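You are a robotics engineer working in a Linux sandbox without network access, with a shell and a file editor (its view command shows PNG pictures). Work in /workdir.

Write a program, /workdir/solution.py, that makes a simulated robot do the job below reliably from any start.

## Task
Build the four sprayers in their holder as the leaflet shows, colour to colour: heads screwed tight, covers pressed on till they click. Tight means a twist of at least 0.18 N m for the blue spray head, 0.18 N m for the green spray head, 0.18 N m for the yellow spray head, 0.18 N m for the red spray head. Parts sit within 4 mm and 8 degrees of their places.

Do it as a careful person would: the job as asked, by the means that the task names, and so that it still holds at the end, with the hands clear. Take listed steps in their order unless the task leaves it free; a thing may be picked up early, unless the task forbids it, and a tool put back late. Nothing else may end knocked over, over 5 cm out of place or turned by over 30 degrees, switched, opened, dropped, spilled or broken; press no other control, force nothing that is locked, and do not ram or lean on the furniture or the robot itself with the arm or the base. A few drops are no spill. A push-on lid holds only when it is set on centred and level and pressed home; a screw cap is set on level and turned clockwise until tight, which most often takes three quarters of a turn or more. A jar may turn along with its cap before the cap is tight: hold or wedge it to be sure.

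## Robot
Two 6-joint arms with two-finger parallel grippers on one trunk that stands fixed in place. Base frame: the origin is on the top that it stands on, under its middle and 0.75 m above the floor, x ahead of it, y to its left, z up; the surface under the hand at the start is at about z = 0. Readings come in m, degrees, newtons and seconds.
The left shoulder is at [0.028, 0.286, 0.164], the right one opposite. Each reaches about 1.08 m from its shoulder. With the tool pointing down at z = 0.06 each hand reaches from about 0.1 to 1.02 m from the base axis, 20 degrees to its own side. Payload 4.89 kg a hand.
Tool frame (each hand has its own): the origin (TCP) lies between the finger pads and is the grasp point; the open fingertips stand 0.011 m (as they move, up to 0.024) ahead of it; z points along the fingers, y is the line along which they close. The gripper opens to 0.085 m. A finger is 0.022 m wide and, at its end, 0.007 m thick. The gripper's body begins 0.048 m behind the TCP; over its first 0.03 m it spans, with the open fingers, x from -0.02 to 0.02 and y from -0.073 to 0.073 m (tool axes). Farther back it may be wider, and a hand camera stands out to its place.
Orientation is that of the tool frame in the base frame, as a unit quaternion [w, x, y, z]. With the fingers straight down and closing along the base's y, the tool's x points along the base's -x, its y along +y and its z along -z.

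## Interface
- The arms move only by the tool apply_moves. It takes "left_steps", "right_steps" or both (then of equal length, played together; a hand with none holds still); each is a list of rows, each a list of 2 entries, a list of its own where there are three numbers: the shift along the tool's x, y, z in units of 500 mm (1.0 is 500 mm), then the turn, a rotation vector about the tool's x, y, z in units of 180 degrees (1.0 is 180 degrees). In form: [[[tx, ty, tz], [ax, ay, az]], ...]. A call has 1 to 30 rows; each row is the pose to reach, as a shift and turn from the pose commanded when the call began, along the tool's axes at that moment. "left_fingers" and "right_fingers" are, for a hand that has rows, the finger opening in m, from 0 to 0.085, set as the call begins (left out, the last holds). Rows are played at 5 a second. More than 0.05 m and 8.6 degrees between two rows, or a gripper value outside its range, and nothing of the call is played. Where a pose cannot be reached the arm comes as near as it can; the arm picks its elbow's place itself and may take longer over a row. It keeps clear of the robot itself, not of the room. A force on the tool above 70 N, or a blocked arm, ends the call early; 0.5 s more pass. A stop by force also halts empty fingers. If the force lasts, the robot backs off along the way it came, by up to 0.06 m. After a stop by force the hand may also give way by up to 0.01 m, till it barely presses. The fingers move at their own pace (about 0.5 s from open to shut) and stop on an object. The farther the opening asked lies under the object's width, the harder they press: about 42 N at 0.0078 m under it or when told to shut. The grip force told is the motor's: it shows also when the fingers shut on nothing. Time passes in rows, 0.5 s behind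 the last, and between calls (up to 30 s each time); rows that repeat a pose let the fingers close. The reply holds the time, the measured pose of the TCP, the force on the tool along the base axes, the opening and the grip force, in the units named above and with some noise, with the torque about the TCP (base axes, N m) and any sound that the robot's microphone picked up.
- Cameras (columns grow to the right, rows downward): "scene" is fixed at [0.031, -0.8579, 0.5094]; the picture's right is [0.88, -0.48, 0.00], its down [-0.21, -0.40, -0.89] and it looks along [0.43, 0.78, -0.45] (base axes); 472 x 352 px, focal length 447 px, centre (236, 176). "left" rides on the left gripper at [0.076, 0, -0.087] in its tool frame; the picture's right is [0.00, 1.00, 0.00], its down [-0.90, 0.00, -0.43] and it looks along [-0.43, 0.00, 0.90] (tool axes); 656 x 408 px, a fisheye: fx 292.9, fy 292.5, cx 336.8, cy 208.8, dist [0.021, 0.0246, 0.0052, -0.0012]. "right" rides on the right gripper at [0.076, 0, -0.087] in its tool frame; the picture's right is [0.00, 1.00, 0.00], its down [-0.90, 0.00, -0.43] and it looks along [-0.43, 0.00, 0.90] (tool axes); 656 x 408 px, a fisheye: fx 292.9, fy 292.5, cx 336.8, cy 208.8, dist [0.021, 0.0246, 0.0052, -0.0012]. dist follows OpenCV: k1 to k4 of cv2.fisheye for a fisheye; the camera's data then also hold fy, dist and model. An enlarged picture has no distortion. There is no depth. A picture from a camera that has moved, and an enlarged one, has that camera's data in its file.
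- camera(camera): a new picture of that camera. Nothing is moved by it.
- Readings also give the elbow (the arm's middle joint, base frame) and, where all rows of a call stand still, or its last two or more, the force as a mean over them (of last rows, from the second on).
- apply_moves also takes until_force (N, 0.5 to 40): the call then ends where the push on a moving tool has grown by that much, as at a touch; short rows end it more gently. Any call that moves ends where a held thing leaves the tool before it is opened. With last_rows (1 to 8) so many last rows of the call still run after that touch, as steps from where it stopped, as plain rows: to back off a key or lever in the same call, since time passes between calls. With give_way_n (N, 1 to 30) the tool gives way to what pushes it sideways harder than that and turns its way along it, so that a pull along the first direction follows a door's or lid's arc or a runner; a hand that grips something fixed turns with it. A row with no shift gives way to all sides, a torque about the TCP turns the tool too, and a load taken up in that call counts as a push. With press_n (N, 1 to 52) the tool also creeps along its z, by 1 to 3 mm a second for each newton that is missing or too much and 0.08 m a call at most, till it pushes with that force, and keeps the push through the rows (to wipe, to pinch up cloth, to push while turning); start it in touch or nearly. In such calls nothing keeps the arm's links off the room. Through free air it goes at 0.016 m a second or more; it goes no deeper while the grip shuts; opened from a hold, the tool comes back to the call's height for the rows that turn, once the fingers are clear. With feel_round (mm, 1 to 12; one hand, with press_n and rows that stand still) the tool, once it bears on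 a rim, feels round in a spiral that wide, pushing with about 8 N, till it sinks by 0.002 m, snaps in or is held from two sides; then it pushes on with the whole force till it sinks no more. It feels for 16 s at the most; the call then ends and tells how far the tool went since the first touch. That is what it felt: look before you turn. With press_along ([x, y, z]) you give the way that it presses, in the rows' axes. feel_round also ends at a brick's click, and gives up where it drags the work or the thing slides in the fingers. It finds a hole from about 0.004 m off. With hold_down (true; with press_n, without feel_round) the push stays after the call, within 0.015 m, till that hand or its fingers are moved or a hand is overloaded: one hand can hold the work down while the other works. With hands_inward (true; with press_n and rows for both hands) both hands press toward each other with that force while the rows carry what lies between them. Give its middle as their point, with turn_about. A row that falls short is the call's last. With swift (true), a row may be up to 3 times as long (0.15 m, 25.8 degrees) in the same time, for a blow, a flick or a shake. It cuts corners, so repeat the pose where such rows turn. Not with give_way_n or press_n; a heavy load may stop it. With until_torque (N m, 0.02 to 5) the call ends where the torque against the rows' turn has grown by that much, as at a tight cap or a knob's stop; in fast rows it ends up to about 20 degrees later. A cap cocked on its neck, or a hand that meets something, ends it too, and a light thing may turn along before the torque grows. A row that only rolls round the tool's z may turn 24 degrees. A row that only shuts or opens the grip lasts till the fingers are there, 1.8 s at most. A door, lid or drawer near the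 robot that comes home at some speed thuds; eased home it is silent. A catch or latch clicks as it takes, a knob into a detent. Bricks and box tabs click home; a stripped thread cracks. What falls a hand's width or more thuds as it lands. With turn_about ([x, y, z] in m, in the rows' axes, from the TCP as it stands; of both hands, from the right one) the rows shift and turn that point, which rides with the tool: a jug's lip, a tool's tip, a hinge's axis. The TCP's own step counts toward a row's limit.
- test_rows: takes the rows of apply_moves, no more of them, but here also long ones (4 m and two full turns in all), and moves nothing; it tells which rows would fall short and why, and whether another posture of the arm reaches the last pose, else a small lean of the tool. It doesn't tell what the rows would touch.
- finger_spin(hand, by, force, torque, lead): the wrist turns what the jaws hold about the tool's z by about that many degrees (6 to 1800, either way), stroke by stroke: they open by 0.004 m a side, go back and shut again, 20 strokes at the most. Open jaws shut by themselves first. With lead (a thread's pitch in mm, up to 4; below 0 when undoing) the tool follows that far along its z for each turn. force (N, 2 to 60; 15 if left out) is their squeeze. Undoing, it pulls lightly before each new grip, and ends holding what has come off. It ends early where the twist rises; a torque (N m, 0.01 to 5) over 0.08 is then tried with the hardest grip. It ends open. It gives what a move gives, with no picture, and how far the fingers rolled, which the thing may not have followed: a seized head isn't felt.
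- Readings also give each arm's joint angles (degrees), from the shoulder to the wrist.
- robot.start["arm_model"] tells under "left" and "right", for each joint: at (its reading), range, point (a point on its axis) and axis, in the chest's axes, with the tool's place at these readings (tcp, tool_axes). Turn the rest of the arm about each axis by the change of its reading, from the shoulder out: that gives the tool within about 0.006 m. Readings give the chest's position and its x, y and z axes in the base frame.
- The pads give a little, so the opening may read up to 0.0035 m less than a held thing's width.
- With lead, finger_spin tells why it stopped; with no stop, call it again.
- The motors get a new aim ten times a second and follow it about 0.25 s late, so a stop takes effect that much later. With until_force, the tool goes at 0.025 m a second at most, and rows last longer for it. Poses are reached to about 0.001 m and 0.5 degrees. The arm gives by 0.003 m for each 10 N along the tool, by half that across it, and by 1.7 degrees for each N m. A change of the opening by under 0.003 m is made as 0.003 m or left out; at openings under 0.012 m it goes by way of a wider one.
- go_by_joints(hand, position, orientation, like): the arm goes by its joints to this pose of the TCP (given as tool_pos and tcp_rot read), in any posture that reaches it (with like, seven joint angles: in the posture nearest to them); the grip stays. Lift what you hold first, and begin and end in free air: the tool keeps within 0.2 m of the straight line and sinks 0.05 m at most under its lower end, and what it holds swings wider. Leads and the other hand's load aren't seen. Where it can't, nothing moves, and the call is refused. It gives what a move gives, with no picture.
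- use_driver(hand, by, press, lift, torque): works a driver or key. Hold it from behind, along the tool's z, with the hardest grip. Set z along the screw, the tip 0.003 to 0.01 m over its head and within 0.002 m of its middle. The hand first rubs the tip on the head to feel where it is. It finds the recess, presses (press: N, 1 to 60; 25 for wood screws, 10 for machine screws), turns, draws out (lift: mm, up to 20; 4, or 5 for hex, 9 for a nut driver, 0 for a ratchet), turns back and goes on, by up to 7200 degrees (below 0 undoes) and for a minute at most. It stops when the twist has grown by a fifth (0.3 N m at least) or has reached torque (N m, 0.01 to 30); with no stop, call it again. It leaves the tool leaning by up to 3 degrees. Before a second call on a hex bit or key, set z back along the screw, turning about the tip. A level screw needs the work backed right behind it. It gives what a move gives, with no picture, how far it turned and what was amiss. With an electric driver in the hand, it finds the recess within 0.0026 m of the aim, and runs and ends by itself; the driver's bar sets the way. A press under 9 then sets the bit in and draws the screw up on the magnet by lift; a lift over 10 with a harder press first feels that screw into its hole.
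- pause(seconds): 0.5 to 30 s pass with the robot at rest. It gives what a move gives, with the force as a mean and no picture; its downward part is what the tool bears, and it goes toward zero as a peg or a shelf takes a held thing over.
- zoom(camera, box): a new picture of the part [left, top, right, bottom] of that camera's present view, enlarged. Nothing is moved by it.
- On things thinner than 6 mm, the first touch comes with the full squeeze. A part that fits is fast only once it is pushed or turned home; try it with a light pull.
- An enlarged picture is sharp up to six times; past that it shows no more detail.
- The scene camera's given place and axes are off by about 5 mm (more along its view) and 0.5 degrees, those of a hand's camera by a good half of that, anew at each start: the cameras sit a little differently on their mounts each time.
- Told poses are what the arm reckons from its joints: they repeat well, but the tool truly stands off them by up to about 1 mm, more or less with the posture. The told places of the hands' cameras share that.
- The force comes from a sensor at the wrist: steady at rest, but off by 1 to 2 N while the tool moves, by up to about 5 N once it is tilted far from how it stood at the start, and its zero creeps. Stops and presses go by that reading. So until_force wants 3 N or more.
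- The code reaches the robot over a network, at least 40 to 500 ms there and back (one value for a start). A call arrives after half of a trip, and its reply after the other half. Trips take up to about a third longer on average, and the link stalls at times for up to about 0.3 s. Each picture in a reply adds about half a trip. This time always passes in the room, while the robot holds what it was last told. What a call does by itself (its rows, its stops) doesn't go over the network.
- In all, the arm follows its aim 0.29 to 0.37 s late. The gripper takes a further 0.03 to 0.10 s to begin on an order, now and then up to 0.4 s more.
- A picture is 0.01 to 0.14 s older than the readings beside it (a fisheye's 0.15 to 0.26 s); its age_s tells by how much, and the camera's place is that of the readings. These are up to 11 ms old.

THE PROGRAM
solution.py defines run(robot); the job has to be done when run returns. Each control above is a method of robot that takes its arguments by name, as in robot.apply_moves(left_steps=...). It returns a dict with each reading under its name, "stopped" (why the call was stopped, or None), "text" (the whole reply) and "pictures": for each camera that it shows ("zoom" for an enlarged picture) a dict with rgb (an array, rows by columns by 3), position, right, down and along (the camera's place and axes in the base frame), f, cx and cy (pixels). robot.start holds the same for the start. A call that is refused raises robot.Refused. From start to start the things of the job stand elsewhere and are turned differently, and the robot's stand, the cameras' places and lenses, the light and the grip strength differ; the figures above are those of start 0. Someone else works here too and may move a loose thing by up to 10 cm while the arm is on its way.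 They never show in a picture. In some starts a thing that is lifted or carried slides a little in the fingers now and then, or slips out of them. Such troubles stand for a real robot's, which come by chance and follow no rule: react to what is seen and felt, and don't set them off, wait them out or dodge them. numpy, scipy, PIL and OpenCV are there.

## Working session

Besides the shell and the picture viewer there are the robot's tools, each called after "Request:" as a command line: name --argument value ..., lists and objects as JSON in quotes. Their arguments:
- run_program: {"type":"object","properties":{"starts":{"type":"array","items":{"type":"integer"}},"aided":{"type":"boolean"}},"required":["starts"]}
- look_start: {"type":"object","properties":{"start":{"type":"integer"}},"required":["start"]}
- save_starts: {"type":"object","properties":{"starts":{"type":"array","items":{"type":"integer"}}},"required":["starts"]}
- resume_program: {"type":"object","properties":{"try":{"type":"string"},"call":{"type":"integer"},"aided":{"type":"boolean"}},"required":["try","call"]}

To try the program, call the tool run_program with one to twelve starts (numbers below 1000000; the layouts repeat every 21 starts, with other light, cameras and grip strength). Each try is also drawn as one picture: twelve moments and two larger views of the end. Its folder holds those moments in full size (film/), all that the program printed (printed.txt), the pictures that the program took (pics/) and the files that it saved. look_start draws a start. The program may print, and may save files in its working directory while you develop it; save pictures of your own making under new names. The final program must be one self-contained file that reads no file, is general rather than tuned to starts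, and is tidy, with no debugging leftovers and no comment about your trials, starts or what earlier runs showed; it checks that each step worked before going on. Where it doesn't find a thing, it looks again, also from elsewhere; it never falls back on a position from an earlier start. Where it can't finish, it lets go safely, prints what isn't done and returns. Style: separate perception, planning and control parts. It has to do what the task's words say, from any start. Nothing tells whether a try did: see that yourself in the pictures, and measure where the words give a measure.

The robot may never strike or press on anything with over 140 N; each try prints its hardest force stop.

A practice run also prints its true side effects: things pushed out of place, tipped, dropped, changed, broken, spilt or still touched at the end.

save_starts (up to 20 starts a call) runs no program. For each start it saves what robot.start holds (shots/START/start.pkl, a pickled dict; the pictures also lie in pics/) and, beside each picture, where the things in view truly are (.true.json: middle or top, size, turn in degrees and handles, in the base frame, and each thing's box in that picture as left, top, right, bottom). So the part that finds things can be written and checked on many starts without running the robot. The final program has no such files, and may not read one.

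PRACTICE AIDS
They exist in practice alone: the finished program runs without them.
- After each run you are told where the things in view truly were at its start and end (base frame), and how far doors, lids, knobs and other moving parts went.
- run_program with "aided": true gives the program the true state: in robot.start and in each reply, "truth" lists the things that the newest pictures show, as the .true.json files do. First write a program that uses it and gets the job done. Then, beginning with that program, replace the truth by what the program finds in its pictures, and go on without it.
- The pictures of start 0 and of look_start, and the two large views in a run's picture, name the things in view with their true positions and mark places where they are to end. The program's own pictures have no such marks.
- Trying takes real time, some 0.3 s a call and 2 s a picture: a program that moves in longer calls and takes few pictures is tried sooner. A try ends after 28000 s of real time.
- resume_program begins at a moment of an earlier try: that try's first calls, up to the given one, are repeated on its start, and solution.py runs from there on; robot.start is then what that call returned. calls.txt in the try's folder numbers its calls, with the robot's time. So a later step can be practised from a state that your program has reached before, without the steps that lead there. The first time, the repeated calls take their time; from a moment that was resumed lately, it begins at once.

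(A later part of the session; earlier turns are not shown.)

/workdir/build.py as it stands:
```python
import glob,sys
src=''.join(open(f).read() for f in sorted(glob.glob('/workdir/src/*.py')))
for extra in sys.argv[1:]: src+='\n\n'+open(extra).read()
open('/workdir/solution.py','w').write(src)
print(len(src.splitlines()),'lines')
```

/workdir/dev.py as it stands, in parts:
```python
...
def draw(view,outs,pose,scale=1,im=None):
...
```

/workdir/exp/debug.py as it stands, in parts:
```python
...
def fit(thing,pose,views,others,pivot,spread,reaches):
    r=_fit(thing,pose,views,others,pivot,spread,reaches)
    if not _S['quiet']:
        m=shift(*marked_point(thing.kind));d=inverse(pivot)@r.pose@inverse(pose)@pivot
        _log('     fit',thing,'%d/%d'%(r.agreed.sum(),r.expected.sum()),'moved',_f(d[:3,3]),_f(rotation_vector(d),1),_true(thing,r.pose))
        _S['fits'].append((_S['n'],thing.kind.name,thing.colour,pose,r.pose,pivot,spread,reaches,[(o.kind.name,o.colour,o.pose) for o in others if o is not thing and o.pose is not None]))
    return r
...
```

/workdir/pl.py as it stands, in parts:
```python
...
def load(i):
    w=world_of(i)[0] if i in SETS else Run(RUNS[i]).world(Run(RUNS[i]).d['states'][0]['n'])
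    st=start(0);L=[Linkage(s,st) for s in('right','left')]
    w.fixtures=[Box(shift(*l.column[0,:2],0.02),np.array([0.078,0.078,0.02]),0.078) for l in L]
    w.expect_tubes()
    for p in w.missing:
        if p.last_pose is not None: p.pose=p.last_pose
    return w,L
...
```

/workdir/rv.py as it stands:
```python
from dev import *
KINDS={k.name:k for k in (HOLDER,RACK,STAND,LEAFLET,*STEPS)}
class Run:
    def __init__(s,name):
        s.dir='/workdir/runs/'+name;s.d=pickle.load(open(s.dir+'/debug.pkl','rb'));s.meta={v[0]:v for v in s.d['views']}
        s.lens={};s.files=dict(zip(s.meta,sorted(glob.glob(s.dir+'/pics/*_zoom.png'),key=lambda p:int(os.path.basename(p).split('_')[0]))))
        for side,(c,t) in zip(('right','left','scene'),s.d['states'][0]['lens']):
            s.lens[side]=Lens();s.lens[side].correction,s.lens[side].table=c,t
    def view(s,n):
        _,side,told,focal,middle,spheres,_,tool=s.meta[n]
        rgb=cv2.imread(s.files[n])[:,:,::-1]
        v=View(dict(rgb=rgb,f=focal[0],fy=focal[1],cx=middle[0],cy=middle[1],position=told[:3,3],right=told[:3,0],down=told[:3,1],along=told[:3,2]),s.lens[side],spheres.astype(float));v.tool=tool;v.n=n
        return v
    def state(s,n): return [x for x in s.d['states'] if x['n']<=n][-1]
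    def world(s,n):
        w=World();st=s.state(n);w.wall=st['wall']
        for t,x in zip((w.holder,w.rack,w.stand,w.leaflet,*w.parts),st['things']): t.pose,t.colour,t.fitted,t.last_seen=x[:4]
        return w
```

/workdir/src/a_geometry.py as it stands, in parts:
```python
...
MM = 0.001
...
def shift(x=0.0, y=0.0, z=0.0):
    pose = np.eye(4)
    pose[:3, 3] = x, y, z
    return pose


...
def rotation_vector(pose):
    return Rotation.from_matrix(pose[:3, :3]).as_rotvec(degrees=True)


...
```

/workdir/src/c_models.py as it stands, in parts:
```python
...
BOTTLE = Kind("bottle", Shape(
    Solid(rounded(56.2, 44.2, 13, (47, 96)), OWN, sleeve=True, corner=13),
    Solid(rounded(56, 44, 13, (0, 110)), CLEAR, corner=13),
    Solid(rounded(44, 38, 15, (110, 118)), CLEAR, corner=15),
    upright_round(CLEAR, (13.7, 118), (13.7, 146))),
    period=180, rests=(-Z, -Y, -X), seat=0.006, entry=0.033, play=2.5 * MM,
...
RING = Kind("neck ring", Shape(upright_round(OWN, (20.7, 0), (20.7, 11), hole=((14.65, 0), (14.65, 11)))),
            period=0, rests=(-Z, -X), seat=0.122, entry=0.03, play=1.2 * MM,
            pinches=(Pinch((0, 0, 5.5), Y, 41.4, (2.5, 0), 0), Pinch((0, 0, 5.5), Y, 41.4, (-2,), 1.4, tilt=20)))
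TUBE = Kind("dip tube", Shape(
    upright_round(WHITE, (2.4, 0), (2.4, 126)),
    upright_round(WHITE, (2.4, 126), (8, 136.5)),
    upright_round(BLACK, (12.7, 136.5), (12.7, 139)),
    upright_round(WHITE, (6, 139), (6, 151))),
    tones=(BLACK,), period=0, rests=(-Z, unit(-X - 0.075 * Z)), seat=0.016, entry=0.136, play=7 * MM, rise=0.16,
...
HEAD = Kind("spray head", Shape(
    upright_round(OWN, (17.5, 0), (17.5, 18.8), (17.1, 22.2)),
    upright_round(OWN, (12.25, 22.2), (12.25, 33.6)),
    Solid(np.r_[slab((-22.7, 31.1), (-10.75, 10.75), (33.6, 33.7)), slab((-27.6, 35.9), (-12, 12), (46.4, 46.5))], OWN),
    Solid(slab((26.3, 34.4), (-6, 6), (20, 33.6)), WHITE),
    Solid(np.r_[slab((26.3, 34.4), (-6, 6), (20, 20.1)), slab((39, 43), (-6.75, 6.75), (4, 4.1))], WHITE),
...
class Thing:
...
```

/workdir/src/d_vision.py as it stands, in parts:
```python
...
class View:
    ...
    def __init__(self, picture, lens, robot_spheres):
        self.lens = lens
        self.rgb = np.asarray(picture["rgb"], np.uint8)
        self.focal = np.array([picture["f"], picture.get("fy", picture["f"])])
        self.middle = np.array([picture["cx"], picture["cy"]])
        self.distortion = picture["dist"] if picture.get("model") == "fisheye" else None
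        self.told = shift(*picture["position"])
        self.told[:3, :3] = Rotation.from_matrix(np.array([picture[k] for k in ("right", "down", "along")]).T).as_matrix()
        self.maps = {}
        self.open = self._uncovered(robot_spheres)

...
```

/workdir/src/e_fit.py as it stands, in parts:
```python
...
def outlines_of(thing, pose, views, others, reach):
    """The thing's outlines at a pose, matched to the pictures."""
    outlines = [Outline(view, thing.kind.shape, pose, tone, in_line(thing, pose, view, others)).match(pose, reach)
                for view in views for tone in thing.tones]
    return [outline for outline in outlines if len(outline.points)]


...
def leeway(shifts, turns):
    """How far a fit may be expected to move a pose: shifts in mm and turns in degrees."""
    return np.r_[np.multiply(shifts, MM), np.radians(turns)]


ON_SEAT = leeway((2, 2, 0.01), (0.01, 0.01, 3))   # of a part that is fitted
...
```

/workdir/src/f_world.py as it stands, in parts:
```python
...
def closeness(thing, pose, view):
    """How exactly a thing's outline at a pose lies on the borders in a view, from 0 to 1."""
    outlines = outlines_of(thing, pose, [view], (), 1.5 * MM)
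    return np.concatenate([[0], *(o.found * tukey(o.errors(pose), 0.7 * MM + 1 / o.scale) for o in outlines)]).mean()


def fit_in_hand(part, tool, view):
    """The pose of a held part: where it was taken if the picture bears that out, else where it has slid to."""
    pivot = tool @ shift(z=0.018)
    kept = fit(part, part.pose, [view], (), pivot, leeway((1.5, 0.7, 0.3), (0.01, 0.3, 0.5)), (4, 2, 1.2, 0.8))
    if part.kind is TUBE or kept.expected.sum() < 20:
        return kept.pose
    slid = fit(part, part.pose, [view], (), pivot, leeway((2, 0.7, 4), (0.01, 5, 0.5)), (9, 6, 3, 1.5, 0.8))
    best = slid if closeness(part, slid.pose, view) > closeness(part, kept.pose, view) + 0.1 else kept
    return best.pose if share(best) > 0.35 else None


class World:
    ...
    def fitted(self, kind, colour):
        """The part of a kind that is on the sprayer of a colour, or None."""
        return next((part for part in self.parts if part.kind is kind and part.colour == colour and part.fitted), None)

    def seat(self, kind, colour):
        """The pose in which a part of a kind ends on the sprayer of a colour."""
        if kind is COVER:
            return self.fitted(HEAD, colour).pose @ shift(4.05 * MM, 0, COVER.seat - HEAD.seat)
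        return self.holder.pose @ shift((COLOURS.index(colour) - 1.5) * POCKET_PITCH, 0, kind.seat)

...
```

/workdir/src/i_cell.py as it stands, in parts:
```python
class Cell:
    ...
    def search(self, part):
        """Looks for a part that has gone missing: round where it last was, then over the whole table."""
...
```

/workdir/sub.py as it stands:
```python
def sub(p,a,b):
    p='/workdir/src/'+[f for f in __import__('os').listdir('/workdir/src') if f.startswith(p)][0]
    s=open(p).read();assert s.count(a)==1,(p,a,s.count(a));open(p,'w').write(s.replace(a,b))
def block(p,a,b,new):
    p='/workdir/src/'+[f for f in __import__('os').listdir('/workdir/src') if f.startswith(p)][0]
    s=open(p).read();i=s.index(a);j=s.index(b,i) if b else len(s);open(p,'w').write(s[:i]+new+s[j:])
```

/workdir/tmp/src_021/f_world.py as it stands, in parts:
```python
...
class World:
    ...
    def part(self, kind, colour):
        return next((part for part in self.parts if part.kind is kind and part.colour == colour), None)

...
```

```bash
cd /workdir; python - <<'E'
from sub import *
sub('f_','leeway((2, 0.7, 4), (0.01, 5, 0.5))','leeway((2, 0.7, 4), (2.5, 5, 0.5))')
E
python build.py exp/debug.py; head -8 dev.py; grep -n "def winding_room" -A10 src/g*.py; cat > t.py <<'E'
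from rv import *
import re
rows=[]
for name in sorted(glob.glob('runs/045_start*')):
    name=name[5:];R=Run(name);L=open(R.dir+'/log.txt').read().split('\n')
    fits=R.d['fits']
    for i,l in enumerate(L):
        if 'inhand' in l and 'spray head' in l:
            n=int(re.search(r'#(\d+)',L[i-3]).group(1))
            low=next((x for x in L[i:] if x.startswith('-- lowered') or x.startswith('-- pick')),'')
            if 'lowered' not in low: continue
            f=[x for x in fits if x[0]==n and x[1]=='spray head'][0];used=[x for x in fits if x[0]==n and x[1]=='spray head']
            v=R.view(n);part=Thing(HEAD,f[2],f[3]);tool=v.tool;pivot=tool@shift(z=0.018)
            kept = fit(part, part.pose, [v], (), pivot, leeway((1.5, 0.7, 0.3), (0.01, 0.3, 0.5)), (4, 2, 1.2, 0.8)).pose
            slid = fit(part, part.pose, [v], (), pivot, leeway((2, 0.7, 4), (2.5, 5, 0.5)), (9, 6, 3, 1.5, 0.8)).pose
            old=used[1][4] if closeness(part,used[1][4],v)>closeness(part,used[0][4],v)+0.1 else used[0][4]
            g=[x for x in fits if x[0]==n+1 and x[1]=='dip tube'][0];v2=R.view(n+1);w=R.world(n)
            ring=w.fitted(RING,f[2]);tube=w.fitted(TUBE,f[2]);bot=w.fitted(BOTTLE,f[2]);nom=w.seat(RING,f[2])[:2,3]
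            rr=fit(ring,ring.pose,[v2],[tube,bot],ring.pose,ON_SEAT,(4,2,1));bb=fit(bot,bot.pose,[v2],[tube,ring],bot.pose,ON_SEAT,(4,2,1))
            off=np.array([float(x) for x in re.search(r'at \[(.*?)\]',low).group(1).split()])
            k=lambda p:np.round((p[:2,3]-nom)*1000,1)
            gas=k(g[4]);at=gas+off[:2]
            s=np.sign(tool[0,0])
            print(name[9:],n,f[2][:3],'%+d'%s,'cl %.2f %.2f'%(closeness(part,kept,v),closeness(part,slid,v)),'gas',gas,'ring',k(rr.pose),'%d/%d'%(rr.agreed[0],rr.expected[0]),'bot',k(bb.pose),bb.agreed[0],'OK' if 'True' in low else 'no',low.split()[7],'at',np.round(at,1),'slid',np.round((slid-old)[:3,3]*1000,1),'z',off[2])
E
OMP_NUM_THREADS=1 python t.py | sed 's/\[ /[/g; s/  */ /g'
```

```text
2499 lines
import glob,os,json,pickle,sys,time
for _f in sorted(glob.glob('/workdir/src/*.py')): exec(compile(open(_f).read(),_f,'exec'))
from tools import montage,loadpic,P,plane_view
np.set_printoptions(precision=4,suppress=True,linewidth=200)
def table_of(rgb):
    l=log_colour(rgb).reshape(-1,3);d=l[:,0]-l[:,2];k=(l[:,1]>np.percentile(l[:,1],45))&(d<0.6)
    k&=d>np.percentile(d[k],40)
    return np.median(l[k],0)
src/g2_transfer.py:91:def winding_room(linkage, joints):
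src/g2_transfer.py-92-    """How far the wrist can still roll clockwise, as seen from above."""
src/g2_transfer.py-93-    return linkage.HIGH[5] - 4 - joints[..., 5] * linkage.mirror[1]
src/g2_transfer.py-94-
src/g2_transfer.py-95-
src/g2_transfer.py-96-def plan_transfer(world, linkages, part, goals, fitting, without=(), useful=lambda goal: True, limit=np.inf):
src/g2_transfer.py-97-    """The cheapest way to bring a part to one of some goals that is useful, with one grip, or None."""
src/g2_transfer.py-98-    kind, goals, best = part.kind, np.array(goals), None
src/g2_transfer.py-99-    worthwhile = lru_cache(maxsize=None)(lambda index: useful(goals[index]))
src/g2_transfer.py-100-    usable = [grip for grip in grips(kind, fitting)
src/g2_transfer.py-101-              if slant_of(part.pose @ grip.tool) < 62 and abs((part.pose @ grip.tool)[2, 1]) < 0.6]
26 224 yel -1 cl 0.81 0.80 gas [0.8 0.3] ring [1.3 -0.1] 96/96 bot [-0. 0.] 0 OK 2 at [0.8 0.3] slid [-0.2 -0.2 0.4] z 5.4
26 288 gre +1 cl 0.70 0.75 gas [0.1 -0.5] ring [0.3 -0.2] 80/96 bot [-0. 0.] 0 OK 2 at [0.1 -0.5] slid [0.6 -0.1 0.8] z 5.8
26 342 blu -1 cl 0.90 0.91 gas [0.6 0. ] ring [0.4 -0.2] 88/96 bot [-0. 0.] 0 OK 2 at [0.6 0. ] slid [-0.5 0.1 0.7] z 5.6
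26 438 red -1 cl 0.87 0.89 gas [0.6 -0.7] ring [0.1 -0.5] 94/96 bot [-0. 0.] 0 OK 4 at [-0.6 -0.7] slid [0. -0.1 0.4] z 5.6
27 245 yel -1 cl 0.77 0.82 gas [0.2 0.5] ring [0.7 1.1] 96/96 bot [0. 0.] 0 OK 10 at [-0.4 -0.5] slid [-1.3 0.3 1.2] z 6.6
27 315 gre -1 cl 0.84 0.90 gas [0.2 0.4] ring [0.7 -0.4] 96/96 bot [0. 0.] 0 OK 10 at [-0.4 -0.6] slid [-0.7 -0.1 0.7] z 5.4
27 400 red -1 cl 0.75 0.89 gas [1.2 -0.1] ring [1.3 0.1] 96/96 bot [0. 0.] 0 OK 2 at [1.2 -0.1] slid [0.2 -0.1 -0.1] z 6.1
27 477 blu -1 cl 0.92 0.91 gas [1.1 -0.2] ring [0.6 -0.8] 89/96 bot [0. 0.] 0 OK 2 at [1.1 -0.2] slid [-0.3 -0.1 0.3] z 5.8
29 229 red -1 cl 0.86 0.89 gas [1.8 -0.5] ring [1.6 -0.5] 96/96 bot [-0. 0.] 0 OK 10 at [1.2 -1.5] slid [-0.8 0.3 0.7] z 5.9
29 299 yel -1 cl 0.78 0.80 gas [0.4 -0.5] ring [0.4 0.6] 96/96 bot [-0. 0.] 0 OK 4 at [-0.8 -0.5] slid [-0.4 0.3 0.4] z 5.7
29 360 blu -1 cl 0.92 0.95 gas [0.5 0.3] ring [0.3 -0.6] 96/96 bot [-0. 0.] 0 OK 2 at [0.5 0.3] slid [-0.3 -0.2 0.4] z 5.9
29 452 gre +1 cl 0.83 0.88 gas [0.2 0.5] ring [0.3 0.1] 81/96 bot [-0. 0.] 0 OK 2 at [0.2 0.5] slid [0.6 0.1 0.9] z 6.2
30 234 red -1 cl 0.87 0.86 gas [0.8 -0. ] ring [1. 0.7] 96/96 bot [-0. 0.] 0 OK 4 at [-0.4 0. ] slid [-0.2 -0.1 0. ] z 5.4
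30 295 yel -1 cl 0.80 0.82 gas [0.2 -0. ] ring [0.3 0.5] 96/96 bot [-0. 0.] 0 OK 4 at [-1. 0.] slid [0.1 -0.4 -0. ] z 5.0
30 358 gre -1 cl 0.80 0.82 gas [1.6 -0.1] ring [0.7 0.1] 96/96 bot [-0. 0.] 0 OK 4 at [0.4 -0.1] slid [-0.2 0.6 -0.2] z 5.4
30 421 blu +1 cl 0.68 0.79 gas [-1.1 0.6] ring [-0.1 0.7] 86/96 bot [-0. 0.] 0 no 15 at [-1.7 1.6] slid [-2.3 0.9 -1.9] z 60.0
30 439 blu +1 cl 0.70 0.80 gas [-0.9 -0. ] ring [-0.4 0.8] 86/96 bot [-0. 0.] 0 OK 24 at [1.5 -0. ] slid [-1.7 0.5 -1.2] z 6.9
33 237 red +1 cl 0.80 0.80 gas [1. -0.3] ring [0.6 0. ] 84/96 bot [-0. 0.] 0 OK 2 at [1. -0.3] slid [0.4 -0. 0.6] z 6.1
33 292 yel +1 cl 0.74 0.79 gas [1. 0.2] ring [1.4 -1. ] 88/96 bot [-0. 0.] 0 OK 2 at [1. 0.2] slid [0.3 0.2 0.5] z 6.3
33 364 gre -1 cl 0.81 0.83 gas [1.6 0.1] ring [0.3 -0. ] 86/96 bot [-0. 0.] 0 OK 4 at [0.4 0.1] slid [-0. 0. 0.2] z 6.0
33 454 blu -1 cl 0.89 0.89 gas [1.3 -0.2] ring [1.2 0.7] 88/96 bot [-0. 0.] 0 OK 2 at [1.3 -0.2] slid [-0.5 -0.3 0.6] z 5.9
49 248 red -1 cl 0.82 0.83 gas [0.4 -0.6] ring [-0.4 -0.4] 84/96 bot [-0. 0.] 0 OK 4 at [-0.8 -0.6] slid [-0.8 -0.2 0.8] z 5.5
49 317 yel -1 cl 0.77 0.80 gas [1.9 0.3] ring [1. 0.3] 96/96 bot [-0. 0.] 0 OK 4 at [0.7 0.3] slid [-0.9 -0.1 0.8] z 5.9
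49 382 gre -1 cl 0.80 0.87 gas [-1. 0.7] ring [-0.3 0.6] 88/96 bot [-0. 0.] 0 OK 2 at [-1. 0.7] slid [-0.8 -0.2 0. ] z 5.6
49 442 blu -1 cl 0.93 0.96 gas [-1. 0.7] ring [0.4 0.6] 96/96 bot [-0. 0.] 0 OK 2 at [-1. 0.7] slid [-0.5 -0. 0. ] z 5.2
55 239 red -1 cl 0.54 0.82 gas [0. -1.1] ring [1.6 -0.4] 37/96 bot [-0. 0.] 0 OK 4 at [-1.2 -1.1] slid [0. 0.1 -0. ] z 10.0
55 302 yel -1 cl 0.75 0.79 gas [0.5 -0.3] ring [0.3 1.6] 96/96 bot [-0. 0.] 0 OK 2 at [0.5 -0.3] slid [-0.4 -0.2 0.5] z 5.1
55 363 gre +1 cl 0.36 0.79 gas [-0.1 -1.4] ring [1.6 -0.7] 57/96 bot [-0. 0.] 0 OK 2 at [-0.1 -1.4] slid [0.1 0.3 0. ] z 10.7
55 416 blu -1 cl 0.91 0.93 gas [0.5 -0.1] ring [0.5 0.3] 93/96 bot [-0. 0.] 0 OK 2 at [0.5 -0.1] slid [-0.4 -0.2 0.5] z 5.0
56 273 gre -1 cl 0.79 0.79 gas [1.1 0.3] ring [1.6 0.9] 96/96 bot [0. 0.] 0 OK 10 at [0.5 -0.7] slid [-0.1 0.1 0.3] z 5.7
56 344 blu -1 cl 0.89 0.90 gas [0.4 0.4] ring [0.9 -0. ] 96/96 bot [0. 0.] 0 OK 6 at [1.6 0.4] slid [-0.5 -0. 0.6] z 5.2
56 426 red -1 cl 0.84 0.85 gas [0.4 0.1] ring [-0.2 -0.3] 96/96 bot [0. 0.] 0 OK 4 at [-0.8 0.1] slid [0.4 0.3 -0.3] z 6.3
57 243 red +1 cl 0.81 0.89 gas [-0. -0.4] ring [0.6 0.2] 19/68 bot [1.3 0.7] 63 OK 4 at [1.2 -0.4] slid [0.3 -0.4 0.7] z 6.2
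57 302 yel +1 cl 0.49 0.81 gas [0.3 -0.3] ring [1.6 -0.7] 87/96 bot [0. 0.] 0 no 15 at [-0.3 0.7] slid [0.1 -4.3 0.1] z 60.0
57 320 yel +1 cl 0.64 0.83 gas [0.1 -0.6] ring [1.3 -0.8] 96/96 bot [0. 0.] 0 no 39 at [-1.1 1.5] slid [-0.1 -4. -0. ] z 60.0
57 379 yel -1 cl 0.78 0.82 gas [0.7 -0.9] ring [1.7 -0.3] 96/96 bot [0. 0.] 0 OK 2 at [0.7 -0.9] slid [-1.3 -0. 1.3] z 6.0
57 441 gre +1 cl 0.78 0.84 gas [1.1 -0.5] ring [1.4 -0.4] 88/96 bot [0. 0.] 0 no 15 at [0.5 0.5] slid [2.1 0.1 1.4] z 60.0
57 459 gre +1 cl 0.77 0.75 gas [0.7 -0.2] ring [0.9 -0.2] 88/96 bot [0. 0.] 0 no 39 at [-0.5 1.9] slid [1.4 -0. 1. ] z 60.0
57 518 gre +1 cl 0.80 0.84 gas [1.4 0.4] ring [1.5 0.1] 88/96 bot [0. 0.] 0 OK 2 at [1.4 0.4] slid [0.9 0. 1. ] z 6.6
57 589 blu -1 cl 0.89 0.91 gas [1.4 -0.9] ring [1.4 -0.1] 90/96 bot [0. 0.] 0 OK 2 at [1.4 -0.9] slid [-1.1 -0. 1. ] z 5.8
58 229 blu -1 cl 0.93 0.94 gas [0.8 -0.8] ring [1. -1.] 96/96 bot [0. 0.] 0 OK 4 at [-0.4 -0.8] slid [0. 0.1 -0.1] z 5.5
58 327 red +1 cl 0.82 0.82 gas [0.1 -0.9] ring [-0.2 -1.4] 78/96 bot [0. 0.] 0 OK 4 at [1.3 -0.9] slid [0.3 0.1 0.4] z 5.3
58 398 yel -1 cl 0.82 0.82 gas [0.5 0.2] ring [0. -0.4] 92/96 bot [0. 0.] 0 OK 2 at [0.5 0.2] slid [-0.2 0. 0.3] z 5.2
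58 476 gre -1 cl 0.82 0.83 gas [0.8 -0. ] ring [1.2 -0.2] 96/96 bot [0. 0.] 0 OK 10 at [0.2 -1. ] slid [0.1 -0.3 0. ] z 5.0
59 230 red -1 cl 0.66 0.94 gas [-0.1 -0.4] ring [-0.4 -0.8] 91/96 bot [0. 0.] 0 no 15 at [0.5 -1.4] slid [0.4 -2.2 0. ] z 60.0
59 248 red -1 cl 0.69 0.86 gas [-0.3 -0.4] ring [-0.7 -0.7] 96/96 bot [0. 0.] 0 OK 16 at [-2.1 0.7] slid [0.5 -2.2 0.1] z 7.4
59 327 gre +1 cl 0.52 0.80 gas [-0.4 0.7] ring [-0. 1.3] 87/96 bot [0. 0.] 0 no 15 at [-1. 1.7] slid [0.6 2.6 0.3] z 60.0
59 345 gre +1 cl 0.66 0.81 gas [-0.3 0.4] ring [0.1 0.9] 89/96 bot [0. 0.] 0 OK 36 at [-1.5 -1.7] slid [0.9 2.5 0.6] z 7.5
59 461 yel +1 cl 0.69 0.72 gas [-0. -0.2] ring [-0.3 0.1] 81/96 bot [0. 0.] 0 OK 2 at [0. -0.2] slid [0.2 -0. 0.5] z 6.1
59 548 blu +1 cl 0.76 0.79 gas [0.2 0.6] ring [-0.8 0.6] 82/96 bot [0. 0.] 0 OK 14 at [-0.4 1.6] slid [0.5 0.3 0.7] z 6.3
60 226 red -1 cl 0.82 0.86 gas [-0.1 -0.5] ring [0.7 -0.8] 96/96 bot [0. 0.] 0 OK 4 at [-1.3 -0.5] slid [-0.2 0.2 0.6] z 5.4
60 290 yel +1 cl 0.73 0.79 gas [-1.1 1.1] ring [-0.9 0.8] 84/96 bot [0. 0.] 0 OK 6 at [-2.3 1.1] slid [0.5 -0.2 0.8] z 5.9
60 350 gre +1 cl 0.74 0.76 gas [0.7 0.3] ring [-0.4 0.7] 78/96 bot [0. 0.] 0 OK 2 at [0.7 0.3] slid [0.4 -0. 0.7] z 5.8
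60 404 blu -1 cl 0.83 0.86 gas [0.5 -0.1] ring [0.8 -0.7] 96/96 bot [0. 0.] 0 OK 2 at [0.5 -0.1] slid [-0.3 -0.4 0.5] z 5.6
```

```bash
cd /workdir; n=$(grep -n "^  #363 zoom" runs/045_start55/log.txt | head -1 | cut -d: -f1); sed -n "$((n-3)),$((n+40))p" runs/045_start55/log.txt | cut -c1-115 | awk 'NR<17 || NR>34'
```

```text
  #360 t938 r 2  [415.9 178.3 100.3] yaw 27.7 F [-0.3 -0.9 -0.6] Tz 0.00 w 24.8 45 q 21   
  #361 t947 r 30  [304.1 137.0 271.3] yaw 179.0 F [-0.2 -1.0 -0.5] Tz 0.01 w 24.8 45 q -125   
  #362 t949 r 5  [224.6 137.3 271.1] yaw 179.1 F [-0.1 -0.9 -0.3] Tz 0.02 w 24.8 44 q -119   
  #363 zoom right
     fit green spray head 40/81 moved [-1.7 0.1 -1.2] [-0.0 -0.7 0.5] ERR [-1.9 -0.0 -0.4] yaw -0.4 tilt 0.9/1
     fit green spray head 70/79 moved [1.0 -0.2 -6.1] [0.0 -0.9 0.0] ERR [0.7 0.3 4.4] yaw 0.1 tilt 1.2/1
     inhand green spray head [1.0 -0.2 -6.1] [0.0 -0.9 0.0] close 0.76
  #364 zoom right
     fit green dip tube 58/59 moved [-0.1 -1.4 0.0] [0.0 0.0 2.4] ERR [-0.7 0.6 0.7] yaw 0.0 tilt 0.0/0
  #365 t953 r 5  [292.9 134.6 215.0] yaw 179.0 F [-0.5 -0.5 -0.7] Tz 0.03 w 24.8 45 q -124   
  #366 t956 r 18 force=4 [293.0 134.9 195.9] yaw 179.0 F [-0.1 -0.6 1.3] Tz 0.01 w 24.8 45 q -124 row 12 (right han
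-- lowered green spray head True calls 2 at [0.0 0.0 10.7] seat [-0.1 -1.4 0.0]
  #367 t961 r 21 torque=0.3 [296.0 135.2 194.5] yaw 14.3 F [2.0 -0.6 6.1] Tz 0.04 w 24.8 45 q 40   
  #368 t966 r 17 torque=0.3 [293.8 133.7 193.4] yaw -114.0 F [1.0 -1.2 7.5] Tz 0.05 w 24.8 45 q 168   
  #369 t967 r 1  [293.8 133.3 193.5] yaw -114.1 F [0.6 -0.8 0.7] Tz 0.04 w 24.8 45 q 168   
  #370 t968 r 1 fingers=0.044 [294.2 133.5 192.5] yaw -114.0 F [0.1 -0.6 -0.4] Tz 0.01 w 44.1 0 q 168   
  #389 t1017 r 15 torque=0.3 [294.3 134.5 189.9] yaw -114.0 F [1.1 -3.0 16.5] Tz 0.06 w 24.8 44 q 168   
  #390 t1019 r 3  [294.3 134.4 190.8] yaw -114.0 F [2.5 -0.6 1.8] Tz 0.06 w 24.8 45 q 168   
  #391 t1020 r 1 fingers=0.044 [293.4 134.1 190.2] yaw -114.0 F [0.0 -1.0 -0.4] Tz 0.01 w 44.1 0 q 168   
  #392 t1026 r 23  [294.7 136.1 226.4] yaw 50.1 F [-0.3 -0.7 -0.3] Tz 0.01 w 44.1 0 q 4   
  #393 t1027 r 2  [293.8 136.0 226.5] yaw 66.0 F [-0.1 -0.5 0.0] Tz 0.01 w 44.1 0 q -12   
  #394 t1030 r 9 force=4 [294.5 136.2 190.6] yaw 65.9 F [-0.3 -1.1 0.3] Tz 0.02 w 44.1 0 q -12   
  #395 t1032 r 1 fingers=0 [294.6 136.2 191.2] yaw 66.0 F [0.6 -1.6 2.3] Tz 0.03 w 24.8 45 q -12   
  #396 t1034 r 3  [295.2 136.4 189.5] yaw 66.0 F [-0.8 -2.9 15.7] Tz 0.04 w 24.8 45 q -12   
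  #397 t1040 r 22 torque=0.3 [295.5 134.3 187.4] yaw -65.4 F [-0.7 -1.0 14.7] Tz 0.06 w 24.8 45 q 119   
  #398 t1047 r 30 torque=0.2 [294.9 135.1 188.9] yaw -89.0 F [-0.1 -2.0 5.5] Tz 0.06 w 24.8 45 q 143 row 30 (right 
```

```bash
cd /workdir; cat > t.py <<'E'
from rv import *
R=Run('045_start55');fits=R.d['fits'];ims=[]
for n in 363,239:
    used=[x for x in fits if x[0]==n and x[1]=='spray head'];v=R.view(n)
    part=Thing(HEAD,used[0][2],used[0][3])
    for p in used[0][3],used[1][4]:
        ims.append(draw(v,outlines_of(part,p,[v],(),1.5*MM),p))
    v2=R.view(n+1);w=R.world(n);ring=w.fitted(RING,used[0][2])
    ims.append(draw(v2,outlines_of(ring,ring.pose,[v2],(),3*MM),ring.pose))
print([i.shape for i in ims])
h=min(i.shape[0] for i in ims);ims=[cv2.resize(i,(560,348)) for i in ims]
cv2.imwrite('m.png',np.vstack([np.hstack(ims[:3]),np.hstack(ims[3:])])[:,:,::-1])
E
OMP_NUM_THREADS=1 python t.py
```

```text
[(656, 656, 3), (656, 656, 3), (656, 656, 3), (656, 656, 3), (656, 656, 3), (656, 656, 3)]
```

```bash
cd /workdir; sed -i 's/(560,348)/(500,500)/' t.py; OMP_NUM_THREADS=1 python t.py >/dev/null
```

```text
(no output)
```

View /workdir/m.png

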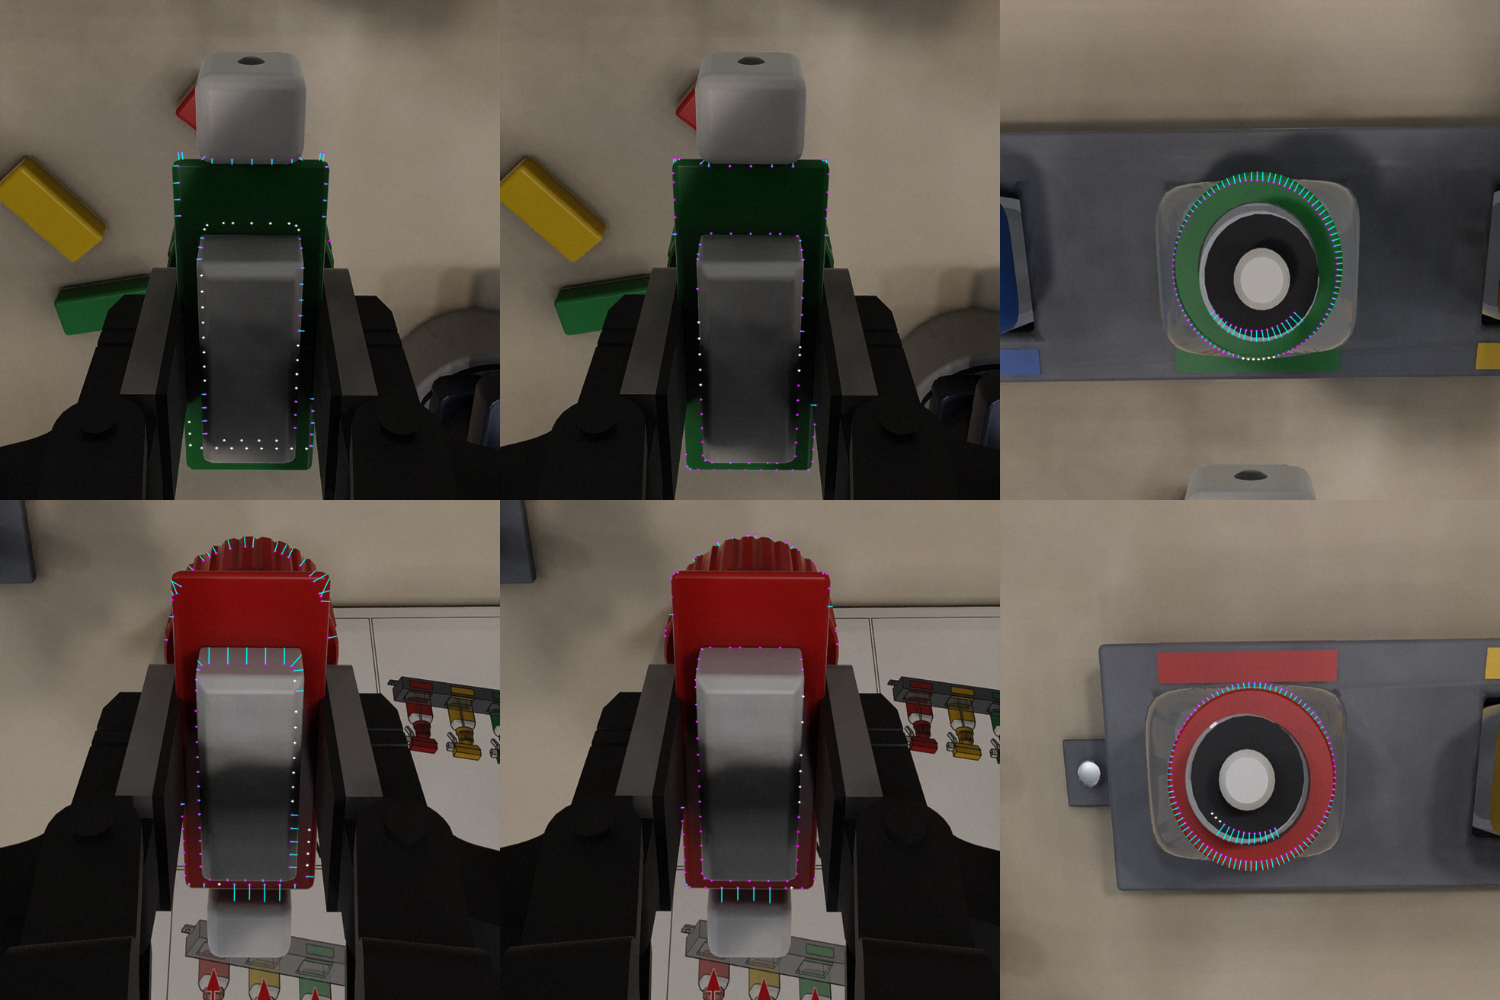

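```bash
cd /workdir; cat > t.py <<'E'
from rv import *
for name in sorted(glob.glob('runs/045_start*')):
    R=Run(name[5:])
    print(name[14:],*[(np.round(R.lens[s].correction[:3,3]*1000,1),np.round(rotation_vector(R.lens[s].correction),2)) for s in('right','left')])
E
OMP_NUM_THREADS=1 python t.py | sed 's/array//g; s/  */ /g'; grep -E "fit (red|green) (neck|bottle)|inhand" runs/045_start55/log.txt | cut -c1-130 | head -40
```

```text
26 (([-0.1, -1.5, 4.9]), ([-0.06, 0.23, -0.5 ])) (([-2. , 2.4, 4.6]), ([-0.11, -0.22, -0.04]))
27 (([-1.1, 1.5, 3.6]), ([-0.06, 0.04, 0.47])) (([-2.2, -0.1, -5.1]), ([-0.04, -0.16, -0.13]))
29 (([-1.2, 1.1, 1.7]), ([-0.52, -0.26, -0.18])) (([-0.8, -0.8, 0.9]), ([-0.07, -0.15, -0.37]))
30 (([-3.5, -0.1, 2.1]), ([ 0.02, 0.18, -0.19])) (([-1.7, 1.4, 2.8]), ([ 0.21, 0.02, -0.42]))
33 (([-1.3, 0.9, 5.7]), ([ 0.28, 0.06, -0.01])) (([ 1.3, 1.6, -1.4]), ([-0.08, -0.07, -0.17]))
49 (([-2.2, 1.7, 7.5]), ([0.13, 0.24, 0.24])) (([ 2.9, 2.5, -0. ]), ([-0.04, -0.03, -0.07]))
55 (([ 0.5, 1.3, -4.3]), ([ 0.2 , -0.06, -0.34])) (([ 0.8, -0.1, 4.7]), ([0.1 , 0.06, 0.03]))
56 (([-1.8, -0.7, -3.1]), ([-0.02, -0.16, -0.2 ])) (([-1.6, 0.7, 1. ]), ([ 0.16, 0.25, -0.34]))
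57 (([-3.4, 2.1, 0.4]), ([-0.02, -0.09, -0.28])) (([ 0.3, -0.2, -0.8]), ([-0.17, 0.02, 0.07]))
58 (([-3.4, 0.5, 3. ]), ([-0.04, -0.06, -0.17])) (([-1.6, 1.3, -5.5]), ([0.12, 0.04, 0.09]))
59 (([-2.6, 0.6, 1.9]), ([-0.14, -0.19, -0.03])) (([ 0.9, 4.1, -0.8]), ([0.01, 0.06, 0.06]))
60 (([ 4. , -0.8, -4.4]), ([ 0.11, 0.27, -0.03])) (([3.5, 0.1, 2.3]), ([ 0.37, 0.54, -0.14]))
     fit red neck ring 210/267 moved [0.2 0.2 0.0] [0.0 -0.0 0.5] ERR [1.0 -1.9 -0.5] yaw 0.0 tilt 0.0/0
     fit green neck ring 147/161 moved [1.4 0.4 -0.0] [0.0 -0.0 3.8] ERR [1.3 -0.5 -0.5] yaw 0.0 tilt 0.0/0
     fit red bottle 44/60 moved [1.3 0.1 0.0] [0.0 -0.0 -0.4] ERR [0.9 0.6 -0.0] yaw -0.5 tilt 0.0/0
     fit red bottle 55/62 moved [0.1 0.3 -0.3] [0.0 0.7 0.0] ERR [0.4 -0.9 0.5] yaw -0.0 tilt 0.7/0
     fit red bottle 54/62 moved [3.4 -0.2 -8.1] [0.0 -0.5 -0.1] ERR [-0.0 2.0 8.3] yaw 0.1 tilt 0.6/0
     inhand red bottle [0.1 0.3 -0.3] [0.0 0.7 0.0] close 0.71
     fit red bottle 48/60 moved [-1.9 -2.9 0.0] [0.0 0.0 1.0] ERR [-2.2 -1.1 0.2] yaw 1.1 tilt 0.0/0
     inhand yellow bottle [0.3 0.1 -0.2] [0.0 0.3 0.0] close 0.77
     fit green bottle 48/60 moved [-0.6 0.4 0.0] [0.0 -0.0 -0.1] ERR [-1.2 0.8 0.0] yaw 0.0 tilt 0.0/0
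     fit green bottle 54/62 moved [0.5 0.2 -0.0] [0.0 -0.3 -0.1] ERR [-0.5 1.6 0.5] yaw 0.2 tilt 0.3/0
     fit green bottle 53/62 moved [2.3 0.1 -4.3] [0.0 -1.1 -0.2] ERR [-0.7 3.2 4.8] yaw 0.3 tilt 1.1/0
     inhand green bottle [0.5 0.2 -0.0] [0.0 -0.3 -0.1] close 0.76
     fit green bottle 48/60 moved [-1.9 0.0 0.0] [0.0 0.0 1.1] ERR [-1.5 1.0 0.2] yaw 1.2 tilt 0.0/0
     inhand blue bottle [-0.2 0.3 -0.2] [-0.0 0.5 -0.1] close 0.69
     fit red neck ring 153/153 moved [-1.8 2.7 0.0] [0.0 0.0 0.3] ERR [-0.8 0.9 -0.5] yaw 0.0 tilt 0.0/0
     fit red neck ring 154/154 moved [-0.2 -0.2 -0.0] [-0.0 0.0 0.7] ERR [-1.1 0.7 -0.5] yaw 0.0 tilt 0.0/0
     fit red neck ring 124/124 moved [0.4 0.3 0.1] [0.0 0.0 -0.0] ERR [-0.8 0.4 -0.5] yaw 0.0 tilt 0.2/0
     fit red neck ring 125/125 moved [0.2 0.3 0.4] [0.0 -0.1 0.0] ERR [-0.8 0.6 -0.8] yaw 0.0 tilt 0.2/0
     inhand red neck ring [0.4 0.3 0.1] [0.0 0.0 -0.0] close 0.98
     fit red neck ring 37/39 moved [0.4 -0.0 0.0] [0.0 -0.0 0.3] ERR [-0.9 -0.2 -0.3] yaw 0.0 tilt 0.0/0
     inhand yellow neck ring [2.6 0.3 -4.2] [0.0 -0.7 0.0] close 0.96
     fit green neck ring 155/155 moved [-1.7 1.9 -0.0] [-0.0 0.0 -0.8] ERR [-0.4 1.4 -0.5] yaw 0.0 tilt 0.0/0
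     fit green neck ring 151/151 moved [-0.1 0.2 -0.0] [-0.0 0.0 -1.1] ERR [-0.5 1.6 -0.5] yaw 0.0 tilt 0.0/0
     fit green neck ring 113/120 moved [-0.2 0.3 0.1] [-0.0 -0.3 0.0] ERR [-0.6 1.4 -0.2] yaw 0.0 tilt 0.3/0
     fit green neck ring 121/123 moved [-0.7 0.3 0.8] [-0.0 -0.9 0.0] ERR [-0.6 2.1 -0.9] yaw 0.0 tilt 0.9/0
     inhand green neck ring [-0.2 0.3 0.1] [-0.0 -0.3 0.0] close 0.89
     fit green neck ring 53/53 moved [0.4 -0.4 -0.0] [-0.0 0.0 1.3] ERR [-1.2 0.6 -0.3] yaw 0.0 tilt 0.0/0
     inhand blue neck ring [1.9 -0.4 -4.2] [-0.0 -1.2 0.0] close 0.98
     inhand dip tube [0.3 -0.2 0.1] [0.0 0.0 -0.0] close 0.82
     inhand dip tube [-0.4 0.2 0.1] [-0.0 -0.0 0.0] close 0.91
     inhand dip tube [0.6 -0.3 0.1] [0.0 0.0 -0.0] close 0.91
     inhand dip tube [0.2 0.6 0.1] [-0.0 0.0 0.0] close 0.81
     inhand red spray head [5.7 0.7 -5.3] [-0.0 -1.4 -0.3] close 0.81
     inhand yellow spray head [0.2 0.5 -0.3] [0.0 -0.2 -0.2] close 0.75
     inhand green spray head [1.0 -0.2 -6.1] [0.0 -0.9 0.0] close 0.76
     inhand blue spray head [-0.6 0.8 -0.4] [0.0 -0.3 0.1] close 0.91
     inhand red pump cover [-0.1 0.4 -3.8] [0.0 -1.3 -0.1] close 0.88
     inhand yellow pump cover [1.1 0.5 -5.0] [0.0 -1.8 0.0] close 0.91
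     inhand green pump cover [1.1 0.7 -3.7] [0.0 -1.0 -0.1] close 0.94
     inhand blue pump cover [2.2 -0.5 -4.6] [0.0 0.2 -0.5] close 0.98
```

```bash
cd /workdir; cat > t.py <<'E'
from rv import *
for name,n in ('045_start55',364),('045_start55',303),('045_start59',328):
    R=Run(name);f=R.files[n];print(f,cv2.imread(f).shape,R.meta[n][1],R.meta[n][3],R.meta[n][4]);
    j=f[:-4]+'.json'
    if os.path.exists(j): print(open(j).read()[:600].replace('\n',' ').replace('  ',''))
for s in 55,59,26:
    for f in sorted(glob.glob(f'runs/045_start{s}/pics/000_*t.json')): d=json.load(open(f));print(f,{k:v for k,v in d.items() if k not in('position','right','down','along')})
E
OMP_NUM_THREADS=1 python t.py; grep -n "class View" -A45 src/d_vision.py
```

```text
/workdir/runs/045_start55/pics/415_zoom.png (656, 656, 3) right [1094.9 1094.9] [330.5 837.3]
{"position": [0.301, 0.1364, 0.358], "right": [-0.0154, -0.9999, 0.0002], "down": [-0.9014, 0.0139, 0.4327], "along": [-0.4327, 0.0065, -0.9016], "f": 1094.9, "cx": 330.5, "cy": 837.3, "age_s": 0.215}
/workdir/runs/045_start55/pics/350_zoom.png (656, 656, 3) left [1098.2 1098.2] [332. 830.]
{"position": [0.287, 0.0273, 0.3584], "right": [0.0173, 0.9998, -0.0016], "down": [0.902, -0.0149, 0.4314], "along": [0.4313, -0.0089, -0.9022], "f": 1098.2, "cx": 332.0, "cy": 830.0, "age_s": 0.219}
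/workdir/runs/045_start59/pics/371_zoom.png (656, 656, 3) right [1094.9 1094.9] [336.4 838.1]
{"position": [0.3506, -0.0136, 0.3578], "right": [-0.0137, -0.9999, 0.0029], "down": [-0.9017, 0.0136, 0.4323], "along": [-0.4323, 0.0034, -0.9018], "f": 1094.9, "cx": 336.4, "cy": 838.1, "age_s": 0.214}
runs/045_start55/pics/000_left.json {'f': 292.9, 'cx': 336.8, 'cy': 208.8, 'fy': 292.5, 'dist': [0.021, 0.0246, 0.0052, -0.0012], 'model': 'fisheye', 'age_s': 0.192}
runs/045_start55/pics/000_right.json {'f': 292.9, 'cx': 336.8, 'cy': 208.8, 'fy': 292.5, 'dist': [0.021, 0.0246, 0.0052, -0.0012], 'model': 'fisheye', 'age_s': 0.19}
runs/045_start59/pics/000_left.json {'f': 292.9, 'cx': 336.8, 'cy': 208.8, 'fy': 292.5, 'dist': [0.021, 0.0246, 0.0052, -0.0012], 'model': 'fisheye', 'age_s': 0.173}
runs/045_start59/pics/000_right.json {'f': 292.9, 'cx': 336.8, 'cy': 208.8, 'fy': 292.5, 'dist': [0.021, 0.0246, 0.0052, -0.0012], 'model': 'fisheye', 'age_s': 0.229}
runs/045_start26/pics/000_left.json {'f': 292.9, 'cx': 336.8, 'cy': 208.8, 'fy': 292.5, 'dist': [0.021, 0.0246, 0.0052, -0.0012], 'model': 'fisheye', 'age_s': 0.223}
runs/045_start26/pics/000_right.json {'f': 292.9, 'cx': 336.8, 'cy': 208.8, 'fy': 292.5, 'dist': [0.021, 0.0246, 0.0052, -0.0012], 'model': 'fisheye', 'age_s': 0.205}
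28:class View:
29-    """One picture with its camera."""
30-
31-    def __init__(self, picture, lens, robot_spheres):
32-        self.lens = lens
33-        self.rgb = np.asarray(picture["rgb"], np.uint8)
34-        self.focal = np.array([picture["f"], picture.get("fy", picture["f"])])
35-        self.middle = np.array([picture["cx"], picture["cy"]])
36-        self.distortion = picture["dist"] if picture.get("model") == "fisheye" else None
37-        self.told = shift(*picture["position"])
38-        self.told[:3, :3] = Rotation.from_matrix(np.array([picture[k] for k in ("right", "down", "along")]).T).as_matrix()
39-        self.maps = {}
40-        self.open = self._uncovered(robot_spheres)
41-
42-    def _uncovered(self, spheres):
43-        """The pixels that no part of the robot covers."""
44-        sight = spheres[:, :3] - self.pose[:3, 3]
45-        ahead = sight @ self.pose[:3, 2] > spheres[:, 3] + 0.01
46-        spheres, sight = spheres[ahead], unit(sight[ahead])
47-        one = unit(np.cross(sight, self.pose[:3, 0]))
48-        angles = np.linspace(0, 2 * np.pi, 12, endpoint=False)[:, None, None]
49-        rims = spheres[:, :3] + (1.2 * spheres[:, 3:] + 1.2 * MM) * (np.cos(angles) * one + np.sin(angles) * np.cross(sight, one))
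50-        mask = np.ones(self.rgb.shape[:2], np.uint8)
51-        for rim in np.swapaxes(self.project(rims), 0, 1):
52-            cv2.fillConvexPoly(mask, np.clip(rim, -5000, 5000).astype(np.int32), 0)
53-        return mask.astype(bool)
54-
55-    @property
56-    def pose(self):
57-        return self.told @ self.lens.correction
58-
59-    def project(self, points):
60-        """Pixels at which points of the base frame show."""
61-        local = carry(inverse(self.pose), points)
62-        across, depth = local[..., :2], local[..., 2:]
63-        if self.distortion is None:
64-            return self.middle + self.focal * across / np.maximum(depth, 1e-4)
65-        radius = np.maximum(np.linalg.norm(across, axis=-1, keepdims=True), 1e-9)
66-        theta = np.arctan2(radius, depth)
67-        bent = theta * np.polyval([*self.distortion[::-1], 1], theta ** 2)
68-        return self.middle + self.focal * across * bent / radius
69-
70-    def rays(self, pixels):
71-        """Directions in the base frame along which pixels look."""
72-        across = (np.asarray(pixels, float) - self.middle) / self.focal
73-        depth = np.ones_like(across[..., :1])
```

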